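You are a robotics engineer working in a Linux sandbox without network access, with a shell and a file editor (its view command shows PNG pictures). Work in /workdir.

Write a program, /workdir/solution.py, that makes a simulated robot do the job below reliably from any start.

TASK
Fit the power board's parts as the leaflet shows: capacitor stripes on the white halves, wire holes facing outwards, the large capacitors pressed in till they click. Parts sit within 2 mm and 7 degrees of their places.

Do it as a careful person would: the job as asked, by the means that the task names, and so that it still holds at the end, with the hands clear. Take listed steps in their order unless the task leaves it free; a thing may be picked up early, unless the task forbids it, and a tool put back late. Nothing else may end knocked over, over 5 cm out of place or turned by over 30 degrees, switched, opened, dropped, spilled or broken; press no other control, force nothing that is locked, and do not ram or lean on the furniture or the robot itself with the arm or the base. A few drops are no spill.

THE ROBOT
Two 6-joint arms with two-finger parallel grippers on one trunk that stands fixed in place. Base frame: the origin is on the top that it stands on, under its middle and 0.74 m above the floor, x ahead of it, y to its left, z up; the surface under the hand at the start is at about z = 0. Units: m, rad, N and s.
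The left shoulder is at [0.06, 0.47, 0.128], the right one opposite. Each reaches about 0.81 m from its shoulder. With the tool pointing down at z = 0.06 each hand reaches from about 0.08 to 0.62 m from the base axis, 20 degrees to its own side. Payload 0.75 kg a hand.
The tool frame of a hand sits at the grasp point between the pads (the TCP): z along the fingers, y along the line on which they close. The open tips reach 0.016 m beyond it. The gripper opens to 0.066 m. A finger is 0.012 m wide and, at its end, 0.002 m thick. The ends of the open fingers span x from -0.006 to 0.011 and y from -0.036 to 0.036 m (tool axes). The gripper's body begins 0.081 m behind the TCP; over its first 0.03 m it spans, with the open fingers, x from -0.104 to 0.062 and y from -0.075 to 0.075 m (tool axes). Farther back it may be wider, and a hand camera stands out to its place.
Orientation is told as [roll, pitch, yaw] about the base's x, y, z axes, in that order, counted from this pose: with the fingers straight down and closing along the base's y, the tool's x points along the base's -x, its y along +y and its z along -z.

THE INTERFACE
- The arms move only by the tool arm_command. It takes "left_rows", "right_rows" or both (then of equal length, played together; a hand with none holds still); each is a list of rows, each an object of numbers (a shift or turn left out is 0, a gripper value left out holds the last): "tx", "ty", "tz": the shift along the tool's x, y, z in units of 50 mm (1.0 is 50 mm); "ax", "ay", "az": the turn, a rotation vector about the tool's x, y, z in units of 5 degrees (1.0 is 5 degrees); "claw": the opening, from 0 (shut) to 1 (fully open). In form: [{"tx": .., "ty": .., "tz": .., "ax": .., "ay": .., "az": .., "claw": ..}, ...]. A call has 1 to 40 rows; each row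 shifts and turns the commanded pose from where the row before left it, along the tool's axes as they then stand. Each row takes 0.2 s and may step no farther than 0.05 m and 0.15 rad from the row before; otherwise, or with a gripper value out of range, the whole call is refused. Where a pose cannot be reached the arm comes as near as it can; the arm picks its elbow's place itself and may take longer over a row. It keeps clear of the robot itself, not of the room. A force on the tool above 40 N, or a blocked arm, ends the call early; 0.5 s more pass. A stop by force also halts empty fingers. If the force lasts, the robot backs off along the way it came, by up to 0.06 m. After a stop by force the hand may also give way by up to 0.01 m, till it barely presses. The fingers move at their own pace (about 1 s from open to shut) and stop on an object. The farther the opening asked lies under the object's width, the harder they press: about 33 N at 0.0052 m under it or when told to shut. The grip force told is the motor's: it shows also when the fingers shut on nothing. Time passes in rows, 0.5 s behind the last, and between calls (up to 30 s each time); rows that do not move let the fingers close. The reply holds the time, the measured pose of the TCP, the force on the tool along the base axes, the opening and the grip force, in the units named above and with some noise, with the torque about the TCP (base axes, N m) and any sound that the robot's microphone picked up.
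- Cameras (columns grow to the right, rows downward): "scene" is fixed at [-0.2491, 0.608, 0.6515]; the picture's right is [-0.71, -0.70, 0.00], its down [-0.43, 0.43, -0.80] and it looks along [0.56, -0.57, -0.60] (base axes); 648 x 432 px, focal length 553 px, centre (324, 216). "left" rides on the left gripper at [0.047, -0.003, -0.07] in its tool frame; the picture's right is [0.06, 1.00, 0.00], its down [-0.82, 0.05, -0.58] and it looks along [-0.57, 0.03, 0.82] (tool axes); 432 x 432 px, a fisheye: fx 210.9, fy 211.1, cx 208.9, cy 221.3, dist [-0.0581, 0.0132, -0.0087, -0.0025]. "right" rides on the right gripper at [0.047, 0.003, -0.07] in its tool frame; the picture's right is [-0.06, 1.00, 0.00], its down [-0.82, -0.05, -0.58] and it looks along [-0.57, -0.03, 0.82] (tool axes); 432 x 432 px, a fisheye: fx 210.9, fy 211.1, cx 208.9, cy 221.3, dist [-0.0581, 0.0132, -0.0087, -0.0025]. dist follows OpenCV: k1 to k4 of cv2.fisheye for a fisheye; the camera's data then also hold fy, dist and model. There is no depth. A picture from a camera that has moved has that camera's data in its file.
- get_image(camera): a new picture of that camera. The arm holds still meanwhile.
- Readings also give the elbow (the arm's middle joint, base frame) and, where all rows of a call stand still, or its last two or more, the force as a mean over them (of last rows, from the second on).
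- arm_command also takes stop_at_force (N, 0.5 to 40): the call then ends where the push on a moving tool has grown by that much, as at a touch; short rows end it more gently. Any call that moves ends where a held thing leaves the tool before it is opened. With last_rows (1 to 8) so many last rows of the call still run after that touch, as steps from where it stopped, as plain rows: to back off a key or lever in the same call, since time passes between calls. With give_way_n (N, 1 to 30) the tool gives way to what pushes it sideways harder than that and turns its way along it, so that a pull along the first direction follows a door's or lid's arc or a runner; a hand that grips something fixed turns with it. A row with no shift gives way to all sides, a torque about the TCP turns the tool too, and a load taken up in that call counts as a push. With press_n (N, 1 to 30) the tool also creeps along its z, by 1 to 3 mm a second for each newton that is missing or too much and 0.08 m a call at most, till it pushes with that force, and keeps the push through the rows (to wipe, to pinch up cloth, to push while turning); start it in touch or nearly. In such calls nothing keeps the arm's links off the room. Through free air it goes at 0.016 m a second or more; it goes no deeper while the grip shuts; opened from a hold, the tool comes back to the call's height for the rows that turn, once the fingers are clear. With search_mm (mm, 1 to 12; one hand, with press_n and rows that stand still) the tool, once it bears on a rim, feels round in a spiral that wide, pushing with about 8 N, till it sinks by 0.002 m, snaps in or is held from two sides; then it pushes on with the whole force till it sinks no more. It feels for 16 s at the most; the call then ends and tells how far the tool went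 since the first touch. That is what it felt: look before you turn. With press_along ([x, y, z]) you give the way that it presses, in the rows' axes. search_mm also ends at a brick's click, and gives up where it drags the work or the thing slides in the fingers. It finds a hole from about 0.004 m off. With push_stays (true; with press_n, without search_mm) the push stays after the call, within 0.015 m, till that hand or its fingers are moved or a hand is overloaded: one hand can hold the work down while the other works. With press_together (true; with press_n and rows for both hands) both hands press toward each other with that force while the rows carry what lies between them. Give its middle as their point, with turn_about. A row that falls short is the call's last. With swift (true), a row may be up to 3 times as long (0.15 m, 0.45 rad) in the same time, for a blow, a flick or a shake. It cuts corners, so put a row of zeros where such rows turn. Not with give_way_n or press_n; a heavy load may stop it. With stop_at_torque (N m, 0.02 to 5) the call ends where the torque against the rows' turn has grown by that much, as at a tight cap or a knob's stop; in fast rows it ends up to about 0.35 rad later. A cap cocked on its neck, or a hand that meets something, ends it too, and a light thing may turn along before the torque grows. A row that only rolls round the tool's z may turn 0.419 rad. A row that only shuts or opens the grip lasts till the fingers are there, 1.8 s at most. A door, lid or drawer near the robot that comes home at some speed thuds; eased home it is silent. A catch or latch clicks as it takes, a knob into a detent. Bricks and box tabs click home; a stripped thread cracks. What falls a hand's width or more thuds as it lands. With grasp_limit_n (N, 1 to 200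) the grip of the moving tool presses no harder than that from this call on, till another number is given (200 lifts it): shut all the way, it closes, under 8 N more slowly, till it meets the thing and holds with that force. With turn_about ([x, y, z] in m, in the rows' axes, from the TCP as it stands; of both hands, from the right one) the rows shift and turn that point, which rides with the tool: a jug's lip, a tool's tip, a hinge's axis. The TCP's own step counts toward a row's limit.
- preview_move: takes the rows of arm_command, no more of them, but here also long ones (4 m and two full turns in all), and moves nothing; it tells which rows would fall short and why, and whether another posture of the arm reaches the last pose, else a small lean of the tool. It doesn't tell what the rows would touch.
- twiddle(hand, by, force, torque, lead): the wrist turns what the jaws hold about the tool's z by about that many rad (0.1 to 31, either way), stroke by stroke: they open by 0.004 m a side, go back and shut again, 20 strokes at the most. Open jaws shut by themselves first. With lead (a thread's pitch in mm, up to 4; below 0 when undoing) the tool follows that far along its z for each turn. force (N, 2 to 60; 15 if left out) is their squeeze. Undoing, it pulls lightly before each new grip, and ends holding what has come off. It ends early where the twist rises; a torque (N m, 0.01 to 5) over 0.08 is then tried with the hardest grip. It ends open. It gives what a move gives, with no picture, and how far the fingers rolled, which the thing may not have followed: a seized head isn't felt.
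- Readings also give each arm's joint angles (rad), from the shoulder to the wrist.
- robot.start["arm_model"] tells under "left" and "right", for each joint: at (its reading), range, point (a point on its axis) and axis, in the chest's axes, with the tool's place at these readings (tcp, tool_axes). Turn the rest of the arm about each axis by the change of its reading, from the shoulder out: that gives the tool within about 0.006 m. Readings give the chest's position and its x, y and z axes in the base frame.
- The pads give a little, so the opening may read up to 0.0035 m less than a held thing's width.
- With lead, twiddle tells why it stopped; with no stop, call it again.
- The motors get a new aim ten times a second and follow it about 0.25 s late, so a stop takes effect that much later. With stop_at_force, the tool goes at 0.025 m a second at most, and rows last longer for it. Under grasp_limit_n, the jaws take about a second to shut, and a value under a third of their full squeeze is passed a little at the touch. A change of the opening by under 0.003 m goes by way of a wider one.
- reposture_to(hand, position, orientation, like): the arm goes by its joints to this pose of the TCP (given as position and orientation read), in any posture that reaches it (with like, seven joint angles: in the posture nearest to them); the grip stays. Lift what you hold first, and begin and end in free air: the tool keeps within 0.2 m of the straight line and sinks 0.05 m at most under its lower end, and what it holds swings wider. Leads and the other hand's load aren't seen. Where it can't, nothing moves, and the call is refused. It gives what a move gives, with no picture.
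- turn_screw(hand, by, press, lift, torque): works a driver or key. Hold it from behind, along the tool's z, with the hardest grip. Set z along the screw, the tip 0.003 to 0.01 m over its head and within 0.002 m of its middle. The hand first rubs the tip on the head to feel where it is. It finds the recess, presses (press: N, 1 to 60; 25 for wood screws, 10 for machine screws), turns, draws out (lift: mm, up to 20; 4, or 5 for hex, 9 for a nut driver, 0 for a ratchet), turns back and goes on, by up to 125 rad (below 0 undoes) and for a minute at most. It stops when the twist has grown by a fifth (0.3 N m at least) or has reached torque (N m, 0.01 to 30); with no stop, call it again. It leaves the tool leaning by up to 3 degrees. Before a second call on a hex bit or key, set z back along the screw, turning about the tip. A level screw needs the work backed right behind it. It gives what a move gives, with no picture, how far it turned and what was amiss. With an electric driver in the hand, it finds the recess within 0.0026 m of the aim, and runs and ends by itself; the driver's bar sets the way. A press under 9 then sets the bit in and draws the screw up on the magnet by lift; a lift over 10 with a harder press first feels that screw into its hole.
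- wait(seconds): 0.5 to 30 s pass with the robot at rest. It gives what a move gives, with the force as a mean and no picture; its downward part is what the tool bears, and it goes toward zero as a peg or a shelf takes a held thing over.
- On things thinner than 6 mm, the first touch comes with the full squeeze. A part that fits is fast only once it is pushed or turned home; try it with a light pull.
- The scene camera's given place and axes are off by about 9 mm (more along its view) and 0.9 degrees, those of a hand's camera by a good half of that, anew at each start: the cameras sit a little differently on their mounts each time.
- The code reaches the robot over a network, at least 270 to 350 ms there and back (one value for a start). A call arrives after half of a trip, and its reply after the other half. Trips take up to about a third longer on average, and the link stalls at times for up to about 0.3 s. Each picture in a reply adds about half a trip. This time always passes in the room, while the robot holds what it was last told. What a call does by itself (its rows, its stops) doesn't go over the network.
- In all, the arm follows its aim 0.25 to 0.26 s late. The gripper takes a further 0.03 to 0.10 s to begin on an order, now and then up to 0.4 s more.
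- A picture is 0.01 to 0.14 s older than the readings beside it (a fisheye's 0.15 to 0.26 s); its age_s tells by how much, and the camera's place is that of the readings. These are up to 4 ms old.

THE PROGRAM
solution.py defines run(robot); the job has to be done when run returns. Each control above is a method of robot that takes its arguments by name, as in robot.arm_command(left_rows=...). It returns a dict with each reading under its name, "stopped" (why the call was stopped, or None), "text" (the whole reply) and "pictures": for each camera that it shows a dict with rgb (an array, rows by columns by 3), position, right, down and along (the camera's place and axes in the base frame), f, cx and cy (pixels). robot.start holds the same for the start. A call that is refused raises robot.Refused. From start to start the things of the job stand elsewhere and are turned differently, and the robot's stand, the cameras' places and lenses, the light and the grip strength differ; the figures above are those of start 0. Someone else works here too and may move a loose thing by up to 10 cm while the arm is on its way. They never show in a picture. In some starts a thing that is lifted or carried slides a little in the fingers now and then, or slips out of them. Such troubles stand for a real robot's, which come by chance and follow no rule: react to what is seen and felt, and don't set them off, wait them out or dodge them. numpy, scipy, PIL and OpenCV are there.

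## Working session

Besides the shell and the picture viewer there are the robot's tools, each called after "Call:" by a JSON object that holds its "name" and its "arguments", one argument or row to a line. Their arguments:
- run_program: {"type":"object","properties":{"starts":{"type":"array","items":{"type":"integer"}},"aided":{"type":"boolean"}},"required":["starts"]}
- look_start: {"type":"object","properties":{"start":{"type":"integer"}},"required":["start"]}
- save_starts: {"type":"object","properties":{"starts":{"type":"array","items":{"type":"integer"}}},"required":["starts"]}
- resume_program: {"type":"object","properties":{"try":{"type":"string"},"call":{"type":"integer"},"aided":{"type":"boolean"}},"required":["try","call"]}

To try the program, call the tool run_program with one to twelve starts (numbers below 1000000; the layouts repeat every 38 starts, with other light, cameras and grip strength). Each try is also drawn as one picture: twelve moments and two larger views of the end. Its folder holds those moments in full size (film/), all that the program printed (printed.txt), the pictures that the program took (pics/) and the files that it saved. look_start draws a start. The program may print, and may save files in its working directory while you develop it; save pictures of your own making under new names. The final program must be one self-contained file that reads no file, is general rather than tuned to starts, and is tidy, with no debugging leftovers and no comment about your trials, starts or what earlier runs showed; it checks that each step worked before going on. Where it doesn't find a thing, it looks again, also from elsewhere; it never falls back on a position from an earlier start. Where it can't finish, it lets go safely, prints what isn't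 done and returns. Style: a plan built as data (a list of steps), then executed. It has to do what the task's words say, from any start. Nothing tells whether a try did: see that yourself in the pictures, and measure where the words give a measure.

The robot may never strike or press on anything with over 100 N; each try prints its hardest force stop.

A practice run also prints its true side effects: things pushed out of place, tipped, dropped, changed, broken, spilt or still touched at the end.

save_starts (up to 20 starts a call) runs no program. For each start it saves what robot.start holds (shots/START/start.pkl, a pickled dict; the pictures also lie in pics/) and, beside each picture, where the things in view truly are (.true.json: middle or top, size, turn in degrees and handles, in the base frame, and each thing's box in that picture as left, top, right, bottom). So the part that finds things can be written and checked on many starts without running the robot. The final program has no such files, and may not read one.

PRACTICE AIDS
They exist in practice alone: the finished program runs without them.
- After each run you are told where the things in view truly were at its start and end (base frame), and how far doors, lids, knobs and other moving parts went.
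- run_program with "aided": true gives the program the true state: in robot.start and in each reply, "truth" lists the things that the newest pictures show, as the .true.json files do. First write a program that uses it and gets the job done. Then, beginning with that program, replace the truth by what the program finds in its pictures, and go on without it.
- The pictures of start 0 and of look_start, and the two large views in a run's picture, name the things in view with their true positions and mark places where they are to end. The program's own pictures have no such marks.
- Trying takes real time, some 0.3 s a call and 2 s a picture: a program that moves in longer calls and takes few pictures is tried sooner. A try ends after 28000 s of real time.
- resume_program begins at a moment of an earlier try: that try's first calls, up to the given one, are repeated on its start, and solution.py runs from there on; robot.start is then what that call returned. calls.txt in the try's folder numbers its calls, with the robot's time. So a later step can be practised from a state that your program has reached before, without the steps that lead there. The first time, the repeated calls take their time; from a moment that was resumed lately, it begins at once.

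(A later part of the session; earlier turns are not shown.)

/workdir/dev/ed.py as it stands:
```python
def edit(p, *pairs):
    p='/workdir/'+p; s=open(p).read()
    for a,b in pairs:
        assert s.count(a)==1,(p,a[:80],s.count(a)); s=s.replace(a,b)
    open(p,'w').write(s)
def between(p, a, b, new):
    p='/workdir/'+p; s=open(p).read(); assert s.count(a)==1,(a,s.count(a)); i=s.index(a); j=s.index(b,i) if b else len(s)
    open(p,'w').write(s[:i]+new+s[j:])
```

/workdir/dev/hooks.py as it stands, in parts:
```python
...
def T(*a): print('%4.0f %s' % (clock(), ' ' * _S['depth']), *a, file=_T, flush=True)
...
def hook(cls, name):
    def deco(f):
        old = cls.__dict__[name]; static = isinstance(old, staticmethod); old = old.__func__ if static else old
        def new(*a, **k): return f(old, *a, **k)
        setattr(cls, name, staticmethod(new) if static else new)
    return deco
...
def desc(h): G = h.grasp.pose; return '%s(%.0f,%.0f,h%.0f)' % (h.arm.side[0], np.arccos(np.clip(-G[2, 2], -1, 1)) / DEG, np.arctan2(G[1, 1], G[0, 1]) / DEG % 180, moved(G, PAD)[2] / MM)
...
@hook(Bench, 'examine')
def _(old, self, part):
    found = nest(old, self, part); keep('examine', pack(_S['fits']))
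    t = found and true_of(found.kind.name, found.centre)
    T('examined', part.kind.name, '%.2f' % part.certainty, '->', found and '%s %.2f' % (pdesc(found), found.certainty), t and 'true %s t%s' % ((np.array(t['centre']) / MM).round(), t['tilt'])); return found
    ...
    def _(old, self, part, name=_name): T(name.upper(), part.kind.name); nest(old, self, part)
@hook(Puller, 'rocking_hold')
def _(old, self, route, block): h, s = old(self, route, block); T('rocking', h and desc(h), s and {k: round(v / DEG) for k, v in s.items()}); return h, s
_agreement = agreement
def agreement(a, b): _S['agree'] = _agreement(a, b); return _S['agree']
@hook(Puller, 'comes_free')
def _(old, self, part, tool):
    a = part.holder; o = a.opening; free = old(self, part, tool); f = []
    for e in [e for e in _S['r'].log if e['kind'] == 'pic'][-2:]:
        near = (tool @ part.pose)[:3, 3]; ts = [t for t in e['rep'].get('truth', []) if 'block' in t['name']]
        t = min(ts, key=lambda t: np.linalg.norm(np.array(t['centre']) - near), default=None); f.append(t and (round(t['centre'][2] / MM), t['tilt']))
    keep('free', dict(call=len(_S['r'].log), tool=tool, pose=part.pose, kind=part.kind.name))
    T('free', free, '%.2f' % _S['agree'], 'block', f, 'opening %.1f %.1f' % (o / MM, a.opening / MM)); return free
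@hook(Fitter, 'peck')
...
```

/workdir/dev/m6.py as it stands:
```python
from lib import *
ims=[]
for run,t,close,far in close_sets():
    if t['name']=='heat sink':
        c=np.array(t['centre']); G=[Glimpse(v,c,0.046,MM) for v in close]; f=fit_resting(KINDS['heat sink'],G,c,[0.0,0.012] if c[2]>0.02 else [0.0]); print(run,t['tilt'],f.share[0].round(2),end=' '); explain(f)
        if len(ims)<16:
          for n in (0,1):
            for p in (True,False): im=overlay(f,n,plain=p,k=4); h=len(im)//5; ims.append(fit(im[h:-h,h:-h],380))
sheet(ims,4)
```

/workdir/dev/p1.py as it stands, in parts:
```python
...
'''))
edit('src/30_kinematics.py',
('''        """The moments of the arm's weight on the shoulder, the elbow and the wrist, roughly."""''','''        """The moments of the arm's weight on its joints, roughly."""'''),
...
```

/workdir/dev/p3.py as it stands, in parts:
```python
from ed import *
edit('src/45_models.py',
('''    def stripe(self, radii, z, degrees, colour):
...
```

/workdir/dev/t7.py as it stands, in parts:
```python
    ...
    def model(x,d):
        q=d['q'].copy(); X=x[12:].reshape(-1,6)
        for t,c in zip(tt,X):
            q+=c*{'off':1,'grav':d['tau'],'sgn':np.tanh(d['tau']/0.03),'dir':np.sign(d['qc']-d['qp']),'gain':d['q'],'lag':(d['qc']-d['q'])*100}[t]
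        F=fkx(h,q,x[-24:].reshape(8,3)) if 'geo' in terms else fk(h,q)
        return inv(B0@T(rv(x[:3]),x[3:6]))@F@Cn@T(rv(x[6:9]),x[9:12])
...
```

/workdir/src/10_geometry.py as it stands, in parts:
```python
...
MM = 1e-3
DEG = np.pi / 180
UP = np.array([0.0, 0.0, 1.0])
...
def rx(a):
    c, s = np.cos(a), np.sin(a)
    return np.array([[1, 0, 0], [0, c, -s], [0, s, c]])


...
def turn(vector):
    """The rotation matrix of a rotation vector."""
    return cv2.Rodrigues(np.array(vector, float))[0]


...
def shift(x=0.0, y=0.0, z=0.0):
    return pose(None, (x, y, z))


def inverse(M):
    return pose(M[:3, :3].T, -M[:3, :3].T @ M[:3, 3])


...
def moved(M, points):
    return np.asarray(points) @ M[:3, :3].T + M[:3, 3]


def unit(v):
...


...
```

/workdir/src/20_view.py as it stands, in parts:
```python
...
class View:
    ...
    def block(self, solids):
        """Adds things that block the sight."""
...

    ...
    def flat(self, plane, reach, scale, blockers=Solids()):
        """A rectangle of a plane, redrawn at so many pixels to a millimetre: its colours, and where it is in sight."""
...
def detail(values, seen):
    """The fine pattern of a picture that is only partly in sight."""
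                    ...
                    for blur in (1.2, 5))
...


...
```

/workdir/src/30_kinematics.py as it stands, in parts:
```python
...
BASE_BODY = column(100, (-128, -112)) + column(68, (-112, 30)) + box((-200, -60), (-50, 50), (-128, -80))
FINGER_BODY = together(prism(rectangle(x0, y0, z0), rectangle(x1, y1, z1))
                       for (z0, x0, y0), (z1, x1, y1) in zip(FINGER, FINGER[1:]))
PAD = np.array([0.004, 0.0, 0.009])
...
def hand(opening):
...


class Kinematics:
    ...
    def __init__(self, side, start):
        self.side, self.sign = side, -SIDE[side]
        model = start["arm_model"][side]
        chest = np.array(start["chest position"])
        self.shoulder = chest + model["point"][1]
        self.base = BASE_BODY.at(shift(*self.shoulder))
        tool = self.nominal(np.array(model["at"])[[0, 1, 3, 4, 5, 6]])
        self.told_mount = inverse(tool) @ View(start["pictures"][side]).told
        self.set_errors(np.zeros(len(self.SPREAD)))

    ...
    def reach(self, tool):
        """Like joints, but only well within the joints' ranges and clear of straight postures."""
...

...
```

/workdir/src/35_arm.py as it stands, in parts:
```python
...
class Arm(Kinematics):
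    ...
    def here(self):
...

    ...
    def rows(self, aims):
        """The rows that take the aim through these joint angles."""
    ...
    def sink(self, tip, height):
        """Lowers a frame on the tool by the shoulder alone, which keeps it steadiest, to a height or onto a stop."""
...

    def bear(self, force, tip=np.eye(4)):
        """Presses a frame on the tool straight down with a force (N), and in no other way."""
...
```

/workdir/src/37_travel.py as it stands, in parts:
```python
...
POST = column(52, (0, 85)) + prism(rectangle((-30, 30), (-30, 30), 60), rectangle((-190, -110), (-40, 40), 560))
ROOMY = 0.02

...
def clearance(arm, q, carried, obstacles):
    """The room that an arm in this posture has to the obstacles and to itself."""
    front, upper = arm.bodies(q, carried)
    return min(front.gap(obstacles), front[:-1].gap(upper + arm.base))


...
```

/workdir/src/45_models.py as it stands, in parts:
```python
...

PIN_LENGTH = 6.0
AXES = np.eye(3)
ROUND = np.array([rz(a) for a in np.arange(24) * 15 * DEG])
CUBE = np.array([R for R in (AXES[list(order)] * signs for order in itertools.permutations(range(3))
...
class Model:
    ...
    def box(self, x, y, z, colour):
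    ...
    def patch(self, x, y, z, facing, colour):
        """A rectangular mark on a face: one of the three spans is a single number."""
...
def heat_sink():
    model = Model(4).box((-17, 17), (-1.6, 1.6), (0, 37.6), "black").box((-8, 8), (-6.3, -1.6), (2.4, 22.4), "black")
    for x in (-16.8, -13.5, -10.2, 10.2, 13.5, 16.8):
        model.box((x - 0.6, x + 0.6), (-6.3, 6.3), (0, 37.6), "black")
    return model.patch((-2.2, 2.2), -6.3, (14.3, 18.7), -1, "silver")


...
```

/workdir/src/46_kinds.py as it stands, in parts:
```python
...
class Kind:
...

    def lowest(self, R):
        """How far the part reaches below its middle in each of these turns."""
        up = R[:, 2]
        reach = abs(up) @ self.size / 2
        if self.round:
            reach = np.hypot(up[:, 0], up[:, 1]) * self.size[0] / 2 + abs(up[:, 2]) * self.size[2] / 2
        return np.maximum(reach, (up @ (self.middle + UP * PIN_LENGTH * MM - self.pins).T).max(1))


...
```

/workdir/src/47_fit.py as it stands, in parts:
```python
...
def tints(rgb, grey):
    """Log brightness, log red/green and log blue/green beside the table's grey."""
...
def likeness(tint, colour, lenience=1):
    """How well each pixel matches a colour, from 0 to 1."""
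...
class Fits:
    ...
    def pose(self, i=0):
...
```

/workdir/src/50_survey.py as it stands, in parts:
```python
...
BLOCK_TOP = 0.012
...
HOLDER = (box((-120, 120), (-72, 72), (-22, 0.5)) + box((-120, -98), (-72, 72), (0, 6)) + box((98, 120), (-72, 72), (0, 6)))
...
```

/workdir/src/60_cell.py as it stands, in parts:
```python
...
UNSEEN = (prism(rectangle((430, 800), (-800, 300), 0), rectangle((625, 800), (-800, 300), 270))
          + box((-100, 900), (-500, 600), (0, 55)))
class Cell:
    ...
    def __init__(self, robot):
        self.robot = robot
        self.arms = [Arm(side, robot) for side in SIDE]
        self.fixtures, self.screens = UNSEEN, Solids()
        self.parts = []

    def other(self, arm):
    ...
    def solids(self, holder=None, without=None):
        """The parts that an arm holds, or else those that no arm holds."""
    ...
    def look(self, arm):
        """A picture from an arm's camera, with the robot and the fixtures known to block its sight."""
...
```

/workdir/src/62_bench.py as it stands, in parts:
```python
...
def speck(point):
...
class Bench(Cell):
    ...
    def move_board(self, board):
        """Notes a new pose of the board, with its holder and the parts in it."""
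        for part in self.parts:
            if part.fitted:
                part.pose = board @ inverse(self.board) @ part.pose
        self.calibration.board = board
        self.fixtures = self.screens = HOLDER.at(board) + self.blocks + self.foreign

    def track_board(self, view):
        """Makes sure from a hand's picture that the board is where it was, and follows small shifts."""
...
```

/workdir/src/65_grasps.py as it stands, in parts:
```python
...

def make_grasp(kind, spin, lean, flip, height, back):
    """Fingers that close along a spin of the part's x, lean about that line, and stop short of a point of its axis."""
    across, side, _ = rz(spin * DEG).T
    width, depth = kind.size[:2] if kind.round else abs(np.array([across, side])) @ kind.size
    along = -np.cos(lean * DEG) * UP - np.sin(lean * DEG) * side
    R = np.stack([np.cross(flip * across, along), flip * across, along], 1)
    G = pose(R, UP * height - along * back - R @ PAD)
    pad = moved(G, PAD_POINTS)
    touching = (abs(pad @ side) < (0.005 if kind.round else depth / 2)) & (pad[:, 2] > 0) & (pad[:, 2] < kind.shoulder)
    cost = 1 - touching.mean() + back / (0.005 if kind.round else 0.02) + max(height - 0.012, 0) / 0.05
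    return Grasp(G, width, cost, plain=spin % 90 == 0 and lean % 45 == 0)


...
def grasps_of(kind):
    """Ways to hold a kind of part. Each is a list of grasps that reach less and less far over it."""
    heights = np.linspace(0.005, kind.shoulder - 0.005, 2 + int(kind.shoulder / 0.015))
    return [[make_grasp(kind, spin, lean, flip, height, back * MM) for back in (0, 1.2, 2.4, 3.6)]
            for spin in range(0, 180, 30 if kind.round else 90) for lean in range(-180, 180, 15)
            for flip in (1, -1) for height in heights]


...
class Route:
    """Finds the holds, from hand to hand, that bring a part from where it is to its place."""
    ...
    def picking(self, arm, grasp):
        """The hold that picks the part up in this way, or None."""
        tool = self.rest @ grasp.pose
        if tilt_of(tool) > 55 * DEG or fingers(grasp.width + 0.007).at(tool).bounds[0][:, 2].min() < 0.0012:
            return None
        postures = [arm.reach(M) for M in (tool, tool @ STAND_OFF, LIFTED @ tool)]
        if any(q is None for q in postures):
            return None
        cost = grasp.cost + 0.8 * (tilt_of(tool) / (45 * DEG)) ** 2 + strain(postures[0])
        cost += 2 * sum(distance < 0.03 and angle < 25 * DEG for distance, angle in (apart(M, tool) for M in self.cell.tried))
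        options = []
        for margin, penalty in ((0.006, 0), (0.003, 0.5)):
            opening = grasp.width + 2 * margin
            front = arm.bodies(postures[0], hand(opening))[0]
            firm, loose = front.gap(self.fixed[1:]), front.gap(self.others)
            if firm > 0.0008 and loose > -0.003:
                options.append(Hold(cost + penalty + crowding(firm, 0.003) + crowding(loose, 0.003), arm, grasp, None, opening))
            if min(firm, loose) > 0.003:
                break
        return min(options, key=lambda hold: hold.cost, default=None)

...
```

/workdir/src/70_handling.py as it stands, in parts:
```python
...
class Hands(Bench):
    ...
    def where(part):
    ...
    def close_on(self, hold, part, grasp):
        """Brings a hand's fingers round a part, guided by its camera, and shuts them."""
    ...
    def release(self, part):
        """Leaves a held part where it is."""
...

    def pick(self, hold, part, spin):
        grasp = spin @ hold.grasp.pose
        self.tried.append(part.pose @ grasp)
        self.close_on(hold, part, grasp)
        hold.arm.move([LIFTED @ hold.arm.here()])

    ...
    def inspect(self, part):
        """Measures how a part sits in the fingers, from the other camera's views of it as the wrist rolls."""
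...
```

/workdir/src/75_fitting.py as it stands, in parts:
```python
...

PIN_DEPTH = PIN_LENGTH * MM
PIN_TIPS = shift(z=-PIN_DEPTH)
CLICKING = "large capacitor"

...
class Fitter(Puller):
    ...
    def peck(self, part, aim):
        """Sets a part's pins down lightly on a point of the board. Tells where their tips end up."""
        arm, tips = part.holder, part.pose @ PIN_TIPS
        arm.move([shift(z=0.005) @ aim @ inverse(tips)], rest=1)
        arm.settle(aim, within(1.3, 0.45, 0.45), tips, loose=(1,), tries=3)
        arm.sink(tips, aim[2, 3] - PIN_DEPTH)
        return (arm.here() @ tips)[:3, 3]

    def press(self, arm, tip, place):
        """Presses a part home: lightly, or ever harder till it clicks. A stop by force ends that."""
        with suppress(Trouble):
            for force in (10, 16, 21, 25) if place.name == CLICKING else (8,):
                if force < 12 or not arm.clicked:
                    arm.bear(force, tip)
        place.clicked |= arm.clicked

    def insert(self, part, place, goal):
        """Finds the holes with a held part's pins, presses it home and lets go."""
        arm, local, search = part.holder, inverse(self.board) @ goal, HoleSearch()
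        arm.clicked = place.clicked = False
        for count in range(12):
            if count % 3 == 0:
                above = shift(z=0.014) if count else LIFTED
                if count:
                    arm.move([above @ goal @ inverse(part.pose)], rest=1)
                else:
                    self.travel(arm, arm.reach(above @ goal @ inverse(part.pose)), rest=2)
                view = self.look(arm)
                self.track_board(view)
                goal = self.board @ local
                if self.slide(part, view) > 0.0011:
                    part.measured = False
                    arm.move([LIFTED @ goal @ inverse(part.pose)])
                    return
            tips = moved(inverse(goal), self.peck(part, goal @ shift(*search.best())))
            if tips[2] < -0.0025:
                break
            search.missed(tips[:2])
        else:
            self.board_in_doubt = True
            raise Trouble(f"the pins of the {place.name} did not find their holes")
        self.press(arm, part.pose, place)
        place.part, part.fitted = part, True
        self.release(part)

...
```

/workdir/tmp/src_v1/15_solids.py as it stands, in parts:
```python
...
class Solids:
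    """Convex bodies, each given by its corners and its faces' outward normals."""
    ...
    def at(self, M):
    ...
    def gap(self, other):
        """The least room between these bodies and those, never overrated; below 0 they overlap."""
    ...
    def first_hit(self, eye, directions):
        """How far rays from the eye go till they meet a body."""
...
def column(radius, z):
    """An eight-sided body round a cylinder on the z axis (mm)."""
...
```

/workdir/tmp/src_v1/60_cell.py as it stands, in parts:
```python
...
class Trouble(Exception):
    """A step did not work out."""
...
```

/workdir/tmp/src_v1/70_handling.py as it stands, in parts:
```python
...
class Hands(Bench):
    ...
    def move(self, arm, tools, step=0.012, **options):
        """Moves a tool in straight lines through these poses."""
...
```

View /workdir/tmp/m.png

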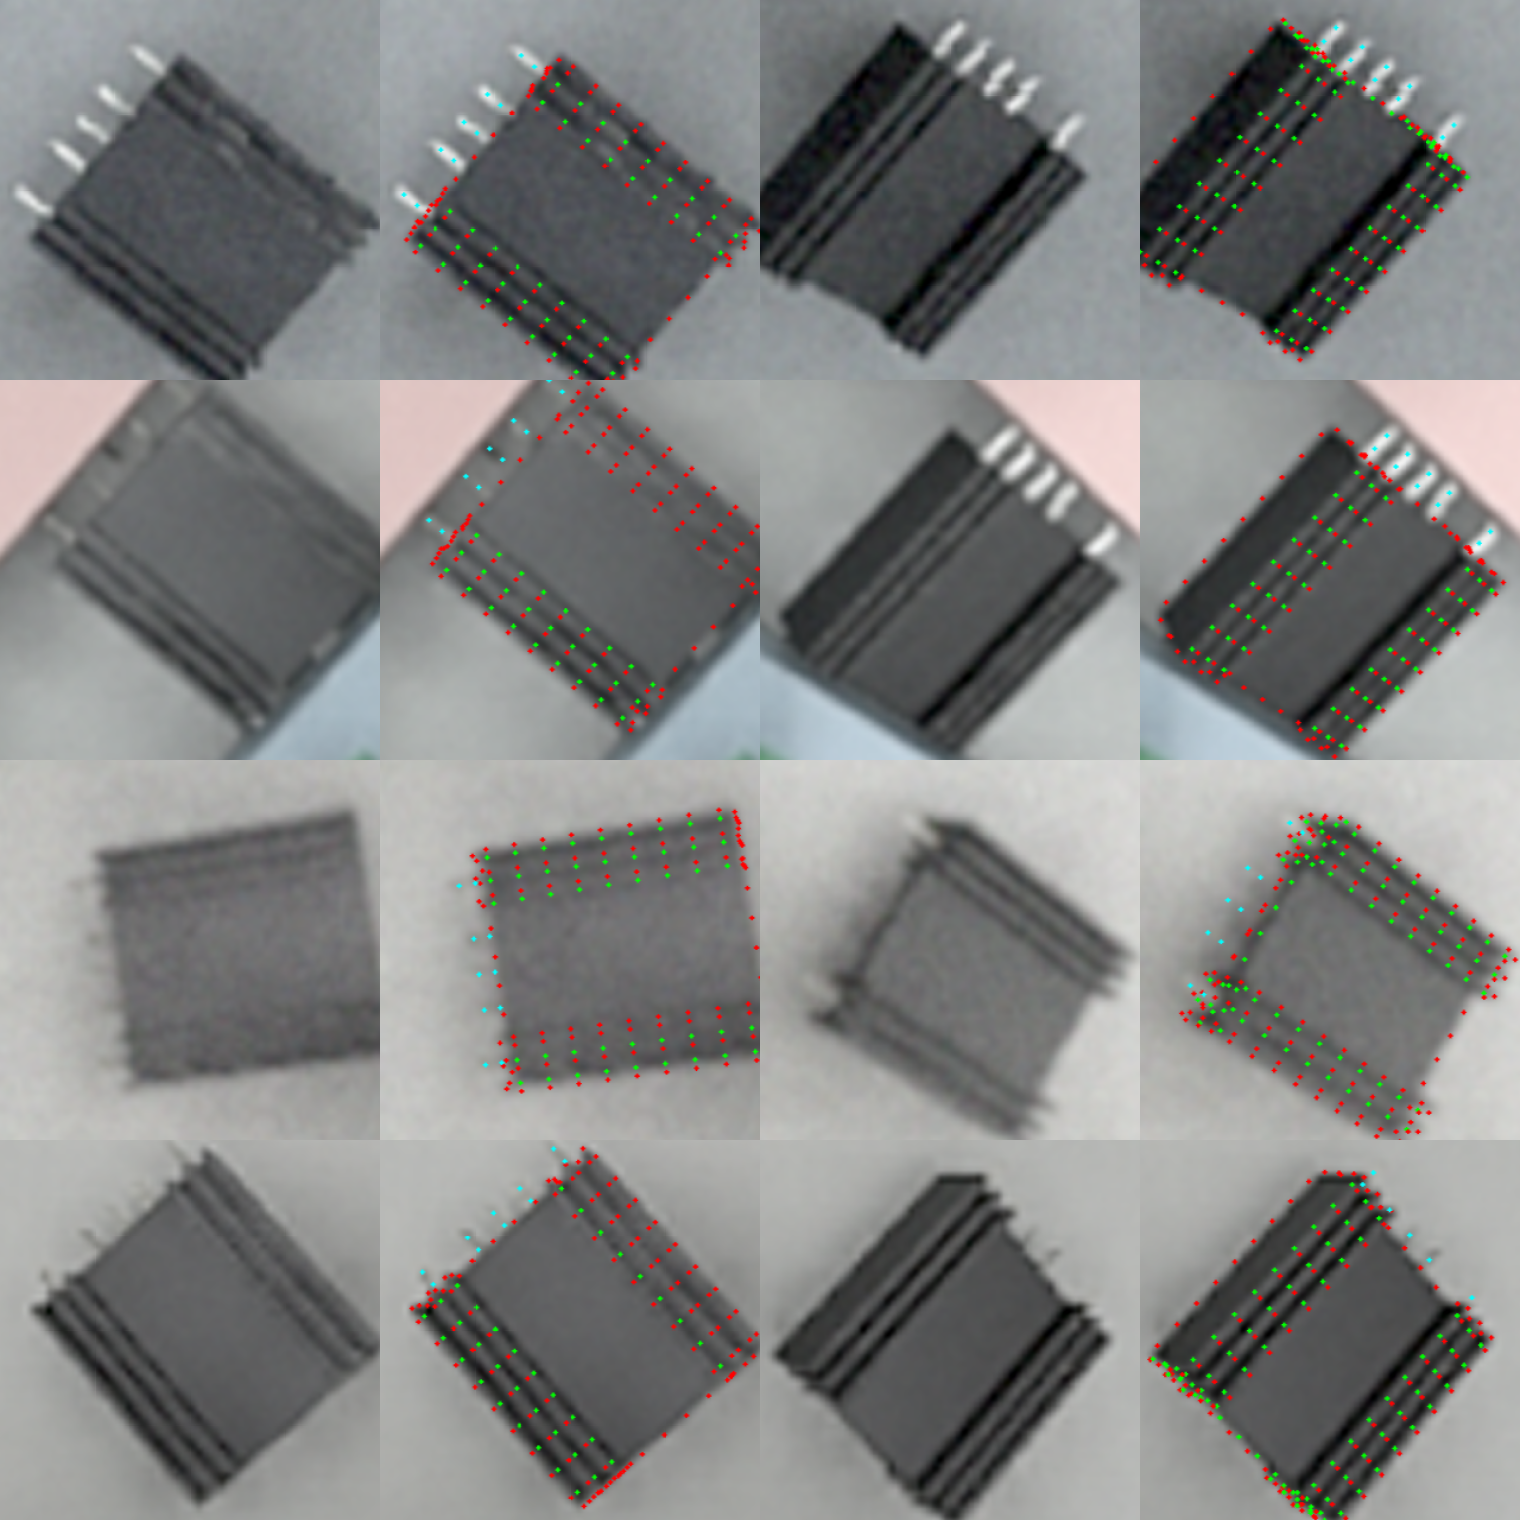

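```bash
cd /workdir/dev; cat > p5.py <<'E'
from ed import *
edit('src/45_models.py',
('''    return model.patch((-2.2, 2.2), -6.3, (14.3, 18.7), -1, "silver")
''','''    for rows in model.lines:
        between_fins = (abs(rows[:, 0]) > 9) & (abs(rows[:, 0]) < 17.3)
        rows[between_fins, 12] *= 0.3
    return model.patch((-2.2, 2.2), -6.3, (14.3, 18.7), -1, "silver")
'''))
edit('src/46_kinds.py',
('''    def lowest(self, R):''','''    def grips(self):
        """The spins of the lines along which fingers may close on it, each with how far aside from its middle."""
        if self.name == "heat sink":
            return [(0, 0.0), (90, -0.0135), (90, 0.0135)]
        return [(spin, 0.0) for spin in range(0, 180, 30 if self.round else 90)]

    def lowest(self, R):'''))
edit('src/65_grasps.py',
('def make_grasp(kind, spin, lean, flip, height, back):','def make_grasp(kind, spin, aside, lean, flip, height, back):'),
('''and stop short of a point of its axis."""''','''and stop short of a point in it."""'''),
('UP * height - along * back','UP * height + side * aside - along * back'),
('''    return [[make_grasp(kind, spin, lean, flip, height, back * MM) for back in (0, 1.2, 2.4, 3.6)]
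            for spin in range(0, 180, 30 if kind.round else 90) for lean in range(-180, 180, 15)
            for flip in (1, -1) for height in heights]''','''    return [[make_grasp(kind, *grip, lean, flip, height, back * MM) for back in (0, 1.2, 2.4, 3.6)]
            for grip in kind.grips() for lean in range(-180, 180, 15) for flip in (1, -1) for height in heights]'''),
('front.gap(self.fixed[1:]), front','front.gap(self.fixed[1:] + arm.guard), front'))
edit('src/30_kinematics.py',
('''FINGER_BODY = ''','''BASE_GUARD = column(112, (-128, -92)) + column(95, (-92, -45)) + column(80, (-45, 40))
FINGER_BODY = '''),
('''        self.base = BASE_BODY.at(shift(*self.shoulder))
''','''        self.base, self.guard = BASE_BODY.at(shift(*self.shoulder)), BASE_GUARD.at(shift(*self.shoulder))
'''))
edit('src/37_travel.py',
('front[:-1].gap(upper + arm.base))','front[:-1].gap(upper + arm.guard))'),
('''ROOMY = 0.02''','''BEYOND = box((300, 900), (548, 900), (0, 125)) + box((560, 900), (580, 900), (0, 350)) + box((200, 900), (-900, -470), (0, 80))
ROOMY = 0.02'''))
edit('src/60_cell.py',('self.fixtures, self.screens = UNSEEN, Solids()','self.fixtures, self.screens = UNSEEN + BEYOND, Solids()'))
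edit('src/62_bench.py',('''        self.fixtures = self.screens = HOLDER.at(board) + self.blocks + self.foreign
''','''        self.screens = HOLDER.at(board) + self.blocks + self.foreign
        self.fixtures = self.screens + BEYOND
'''))
edit('src/75_fitting.py',
('''        arm.sink(tips, aim[2, 3] - PIN_DEPTH)
        return (arm.here() @ tips)[:3, 3]
''','''        arm.sink(tips, aim[2, 3] - PIN_DEPTH)
        if (arm.here() @ tips)[2, 3] > aim[2, 3] - ENTERED:
            arm.bear(9 if part.kind.name == CLICKING else 3, tips)
        return (arm.here() @ tips)[:3, 3]
'''),
('if tips[2] < -0.0025:','if tips[2] < -ENTERED:'),
('''CLICKING = "large capacitor"''','''ENTERED = 0.0028
CLICKING = "large capacitor"'''),
('''PIN_DEPTH = PIN_LENGTH * MM
''',''),
('''            for force in (10, 16, 21, 25) if place.name == CLICKING else (8,):''','''            for force in (10, 16, 21, 25) if place.name == CLICKING else (7,):'''))
edit('src/45_models.py',('PIN_LENGTH = 6.0\n','PIN_LENGTH = 6.0\nPIN_DEPTH = PIN_LENGTH * MM\n'))
edit('src/46_kinds.py',('UP * PIN_LENGTH * MM','UP * PIN_DEPTH'))
E
python p5.py; cat > ../src/72_blocks.py <<'E'


# ---------------------------------------------------------------- parts that stick in a block

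SWINGS = np.array([46, 38, 30, 22]) * DEG
HOLD_DOWN = 12


def rocked(grasp, angle, rise):
    """The tool's pose in a part's upright frame, when it has tipped that part onto an edge under one finger."""
    axis = np.cross(UP, grasp.pose[:3, 1])
    return shift(z=rise + grasp.width / 2 * abs(np.sin(angle))) @ pose(turn(axis * angle)) @ grasp.pose


def straightened(M, width):
    """The pose of a part of this width that leans on an edge, once it is set upright."""
    axis = np.cross(M[:3, 2], UP)
    lean = np.linalg.norm(axis)
    return pose(turn(unit(axis) * np.arcsin(min(lean, 1))) @ M[:3, :3], M[:3, 3] - UP * lean * width / 2)


class Puller(Hands):
    """Gets parts out of a block that would come up with them."""

    def __init__(self, robot):
        super().__init__(robot)
        self.rockings = []

    def rocked_ways(self, part):
        """The directions in which a part was tipped before."""
        return [way for kind, point, way in self.rockings if kind is part.kind and np.linalg.norm(point - part.centre) < 0.05]

    def block_under(self, part):
        """The block in which a part may stand, or None."""
        blocks = (self.blocks[i:i + 1] for i in range(len(self.blocks.corners)))
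        stands = abs(part.pose[2, 2]) > (0.55 if self.rocked_ways(part) else 0.88) and part.foot > 0.003
        return next((block for block in blocks if stands and block.gap(speck(part.centre)) < 0.008), None)

    @staticmethod
    def stroke(route, hold, block, side):
        """How hard it is to lever a part out to one side with a hold, and how far it can be tipped there."""
        kind, grasp, frame = route.part.kind, hold.grasp, straightened(route.rest, hold.grasp.width)
        across = side * grasp.pose[:3, 1]
        way = frame[:3, :3] @ across
        support = 0.5 - block.first_hit(frame[:3, 3] * [1, 1, 0] + UP * 0.006 + way / 2, -way[None])[0]
        levers = grasp.width / 2 - moved(inverse(route.spin), kind.pins) @ across
        strength = kind.shoulder - moved(grasp.pose, PAD)[2] + 0.007 + 0.6 * grasp.width
        cost = 2 * levers.sum() / strength + 3 * np.clip(1 - support / 0.06, 0, 1)
        for angle in SWINGS:
            postures = [hold.arm.reach(frame @ rocked(grasp, side * angle * share, 0.003)) for share in (1, 0.5)]
            if all(q is not None and abs(q - postures[0]).max() < 1 and
                   clearance(hold.arm, q, hand(grasp.width), route.fixed + route.others) > 0.001 for q in postures):
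                return cost + 4 * (SWINGS[0] - angle), side * angle
        return cost + 5, 0.0

    def rocking_hold(self, route, block):
        """The best deep hold for levering a part out, and the angles to which it tips the part in turn."""
        kind, options, before = route.part.kind, [], self.rocked_ways(route.part)
        deepest = max(kind.shoulder - 0.02, 0.0095)
        for arm, grip, lean, flip in itertools.product(self.arms, kind.grips(), (0, 15, -15, 30, -30), (1, -1)):
            holds = (route.picking(arm, make_grasp(kind, *grip, lean, flip, deepest + up, 0.0)) for up in (0, 0.002, 0.004))
            if hold := next(filter(None, holds), None):
                (easier, first), (harder, second) = sorted(self.stroke(route, hold, block, side) for side in (1, -1))
                way = route.rest[:3, :3] @ hold.grasp.pose[:3, 1]
                cost = 0.6 * hold.cost + easier + 0.3 * harder + 2.5 * sum((way @ other) ** 2 for other in before)
                options.append((cost, hold, [angle for angle in (first, second) if angle]))
        if not options:
            raise Trouble(f"there is no room to grasp the {kind.name} in its block")
        return min(options, key=lambda option: option[0])[1:]

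    @staticmethod
    def tip(part, grasp, frame, goal):
        """Tips a part in small steps, pushing its block down and following as it rises. Tells whether it went along."""
        def state():
            now = inverse(frame) @ arm.here() @ inverse(grasp.pose)
            lean = grasp.pose[:3, 1] @ now[:3, 2]
            return np.arcsin(lean), np.clip(now[2, 3] - grasp.width / 2 * abs(lean), 0, PIN_DEPTH)

        arm = part.holder
        start = state()[0]
        for angle in np.linspace(start, goal, 2 + int(abs(goal - start) / (8 * DEG)))[1:]:
            arm.move([frame @ rocked(grasp, angle, state()[1])], free=False, push=HOLD_DOWN)
            if angle * goal > 0 and arm.opening > part.width + 0.0035:
                return False
        return True

    def comes_free(self, part):
        """Lifts a part a little, and tells from two pictures whether its block stays down. If not, it is lowered again."""
        arm, patterns, sights = part.holder, [], []
        tool, plane = arm.here(), shift(*self.where(part)[:2, 3], BLOCK_TOP)
        for height in (0.008, 0.019):
            arm.move([shift(z=height) @ tool], step=0.004, free=False, rest=2)
            blockers = self.solids() + part.solids().at(arm.here())
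            rgb, seen = self.look(arm).flat(plane, (80, 80), 1.0, blockers)
            patterns.append(tints(140 * rgb, np.full(3, 140.0)))
            sights.append(seen)
        pink = cv2.dilate(np.maximum(*(likeness(tint, "pink", 1.5) for tint in patterns)), np.ones((7, 7))) > 0.5
        seen = sights[0] * sights[1]
        before, after = (np.stack([detail(tint[..., 0], seen), 3 * detail(tint[..., 1], seen)]) * pink for tint in patterns)
        if agreement(before, after) > 0.6:
            return True
        arm.move([shift(z=0.001) @ tool], step=0.004, free=False)
        return False

    def pull_out(self, part, block):
        """Takes a part off a block. Pins that stick are levered out by tipping the part to one side or the other."""
        if part.pose[2, 2] < 0:
            part.pose = part.pose @ shift(z=part.kind.size[2]) @ pose(rx(np.pi))
        route, sunk = Route(self, part), part.foot < BLOCK_TOP - 0.002
        hold, angles = self.rocking_hold(route, block)
        arm, grasp, free = hold.arm, hold.grasp, False
        self.rockings.append((part.kind, part.centre, route.rest[:3, :3] @ grasp.pose[:3, 1]))
        self.pick_at(hold, part, route.spin)
        frame = straightened(arm.here() @ inverse(grasp.pose), grasp.width)
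        try:
            free = not sunk and self.comes_free(part)
            for angle in angles * 2:
                free = free or self.tip(part, grasp, frame, angle) and self.comes_free(part)
            if not free:
                self.tip(part, grasp, frame, 0.0)
                free = self.comes_free(part)
        finally:
            if not free:
                self.release(part)
        if not free:
            raise Trouble(f"the {part.kind.name} sticks in its block")
        arm.move([shift(z=0.03) @ arm.here()])
        self.inspect(part)
E
python - <<'E'
from ed import *
edit('src/70_handling.py',
('''    def pick(self, hold, part, spin):
        grasp = spin @ hold.grasp.pose
        self.tried.append(part.pose @ grasp)
        self.close_on(hold, part, grasp)
        hold.arm.move''','''    def seize(self, hold, part, spin):
        """Grasps a loose part, and notes that this way has been tried."""
        grasp = spin @ hold.grasp.pose
        self.tried.append(part.pose @ grasp)
        self.close_on(hold, part, grasp)

    def pick(self, hold, part, spin):
        self.seize(hold, part, spin)
        hold.arm.move'''))
edit('src/72_blocks.py',('self.pick_at(','self.seize('))
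between('dev/hooks.py',"@hook(Puller, 'rocking_hold')","_agreement = ",'''@hook(Puller, 'rocking_hold')
def _(old, self, route, block):
    t = time.process_time(); h, s = old(self, route, block); w = route.rest[:3, :3] @ h.grasp.pose[:3, 1]
    T('rocking', desc(h), 'way %.0f' % (np.arctan2(w[1], w[0]) / DEG), [round(v / DEG) for v in s], 'cpu %.1f' % (time.process_time() - t)); return h, s
@hook(Puller, 'tip')
def _(old, part, grasp, frame, goal):
    a = part.holder; n = len(_S['r'].log)
    try: ok = None; ok = old(part, grasp, frame, goal); return ok
    finally:
        R = [e['rep'] for e in _S['r'].log[n:]]; now = inverse(frame) @ a.here() @ inverse(grasp.pose)
        T('tip %.0f' % (goal / DEG), ok, 'at %.0f z%.1f' % (np.arcsin(grasp.pose[:3, 1] @ now[:3, 2]) / DEG, now[2, 3] / MM), 'w', *['%.1f' % ((r[a.side + '_grip_width'] - part.width) / MM) for r in R], 'F', *['%.0f' % r[a.side + '_contact_force'][2] for r in R], 'M%.2f' % max(np.linalg.norm(r[a.side + '_wrist_torque']) for r in R))
''')
edit('dev/hooks.py',('''def _(old, self, part, tool):
    a = part.holder; o = a.opening; free = old(self, part, tool); f = []''','''def _(old, self, part):
    a = part.holder; o = a.opening; tool = a.here(); free = old(self, part); f = []'''))
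E
python m6.py | cut -c1-60
```

```text
7 90 0.69 865 prior -1 | F 24/67 C 177/290 M 0/0 P 35/37 col
11 90 0.61 711 prior -2 | F 14/49 C 166/298 M 0/0 P 18/36 co
21 90 0.43 476 prior -2 | F 6/67 C 155/284 M 0/0 P 9/34 col 
22 90 0.67 780 prior -1 | F 28/67 C 211/292 M 0/0 P 12/35 co
23 90 0.54 613 prior -1 | F 23/65 C 189/282 M 0/0 P 10/34 co
25 44 0.52 784 prior -1 | F 33/196 C 259/442 M 16/31 P 11/33
4 0 0.56 571 prior -2 | F 38/72 C 144/276 M 0/0 P 0/0 col 10
36 90 0.51 592 prior -1 | F 19/67 C 192/289 M 0/0 P 0/37 col
```

```bash
cd /workdir; wc -l src/*.py
```

```text
    99 src/10_geometry.py
    90 src/15_solids.py
   106 src/20_view.py
   118 src/30_kinematics.py
   184 src/35_arm.py
    56 src/37_travel.py
   189 src/40_board.py
    46 src/41_pattern.py
   230 src/45_models.py
    66 src/46_kinds.py
   275 src/47_fit.py
   174 src/50_survey.py
   117 src/60_cell.py
   192 src/62_bench.py
   169 src/65_grasps.py
   222 src/70_handling.py
   128 src/72_blocks.py
   149 src/75_fitting.py
   128 src/80_job.py
  2738 total
```

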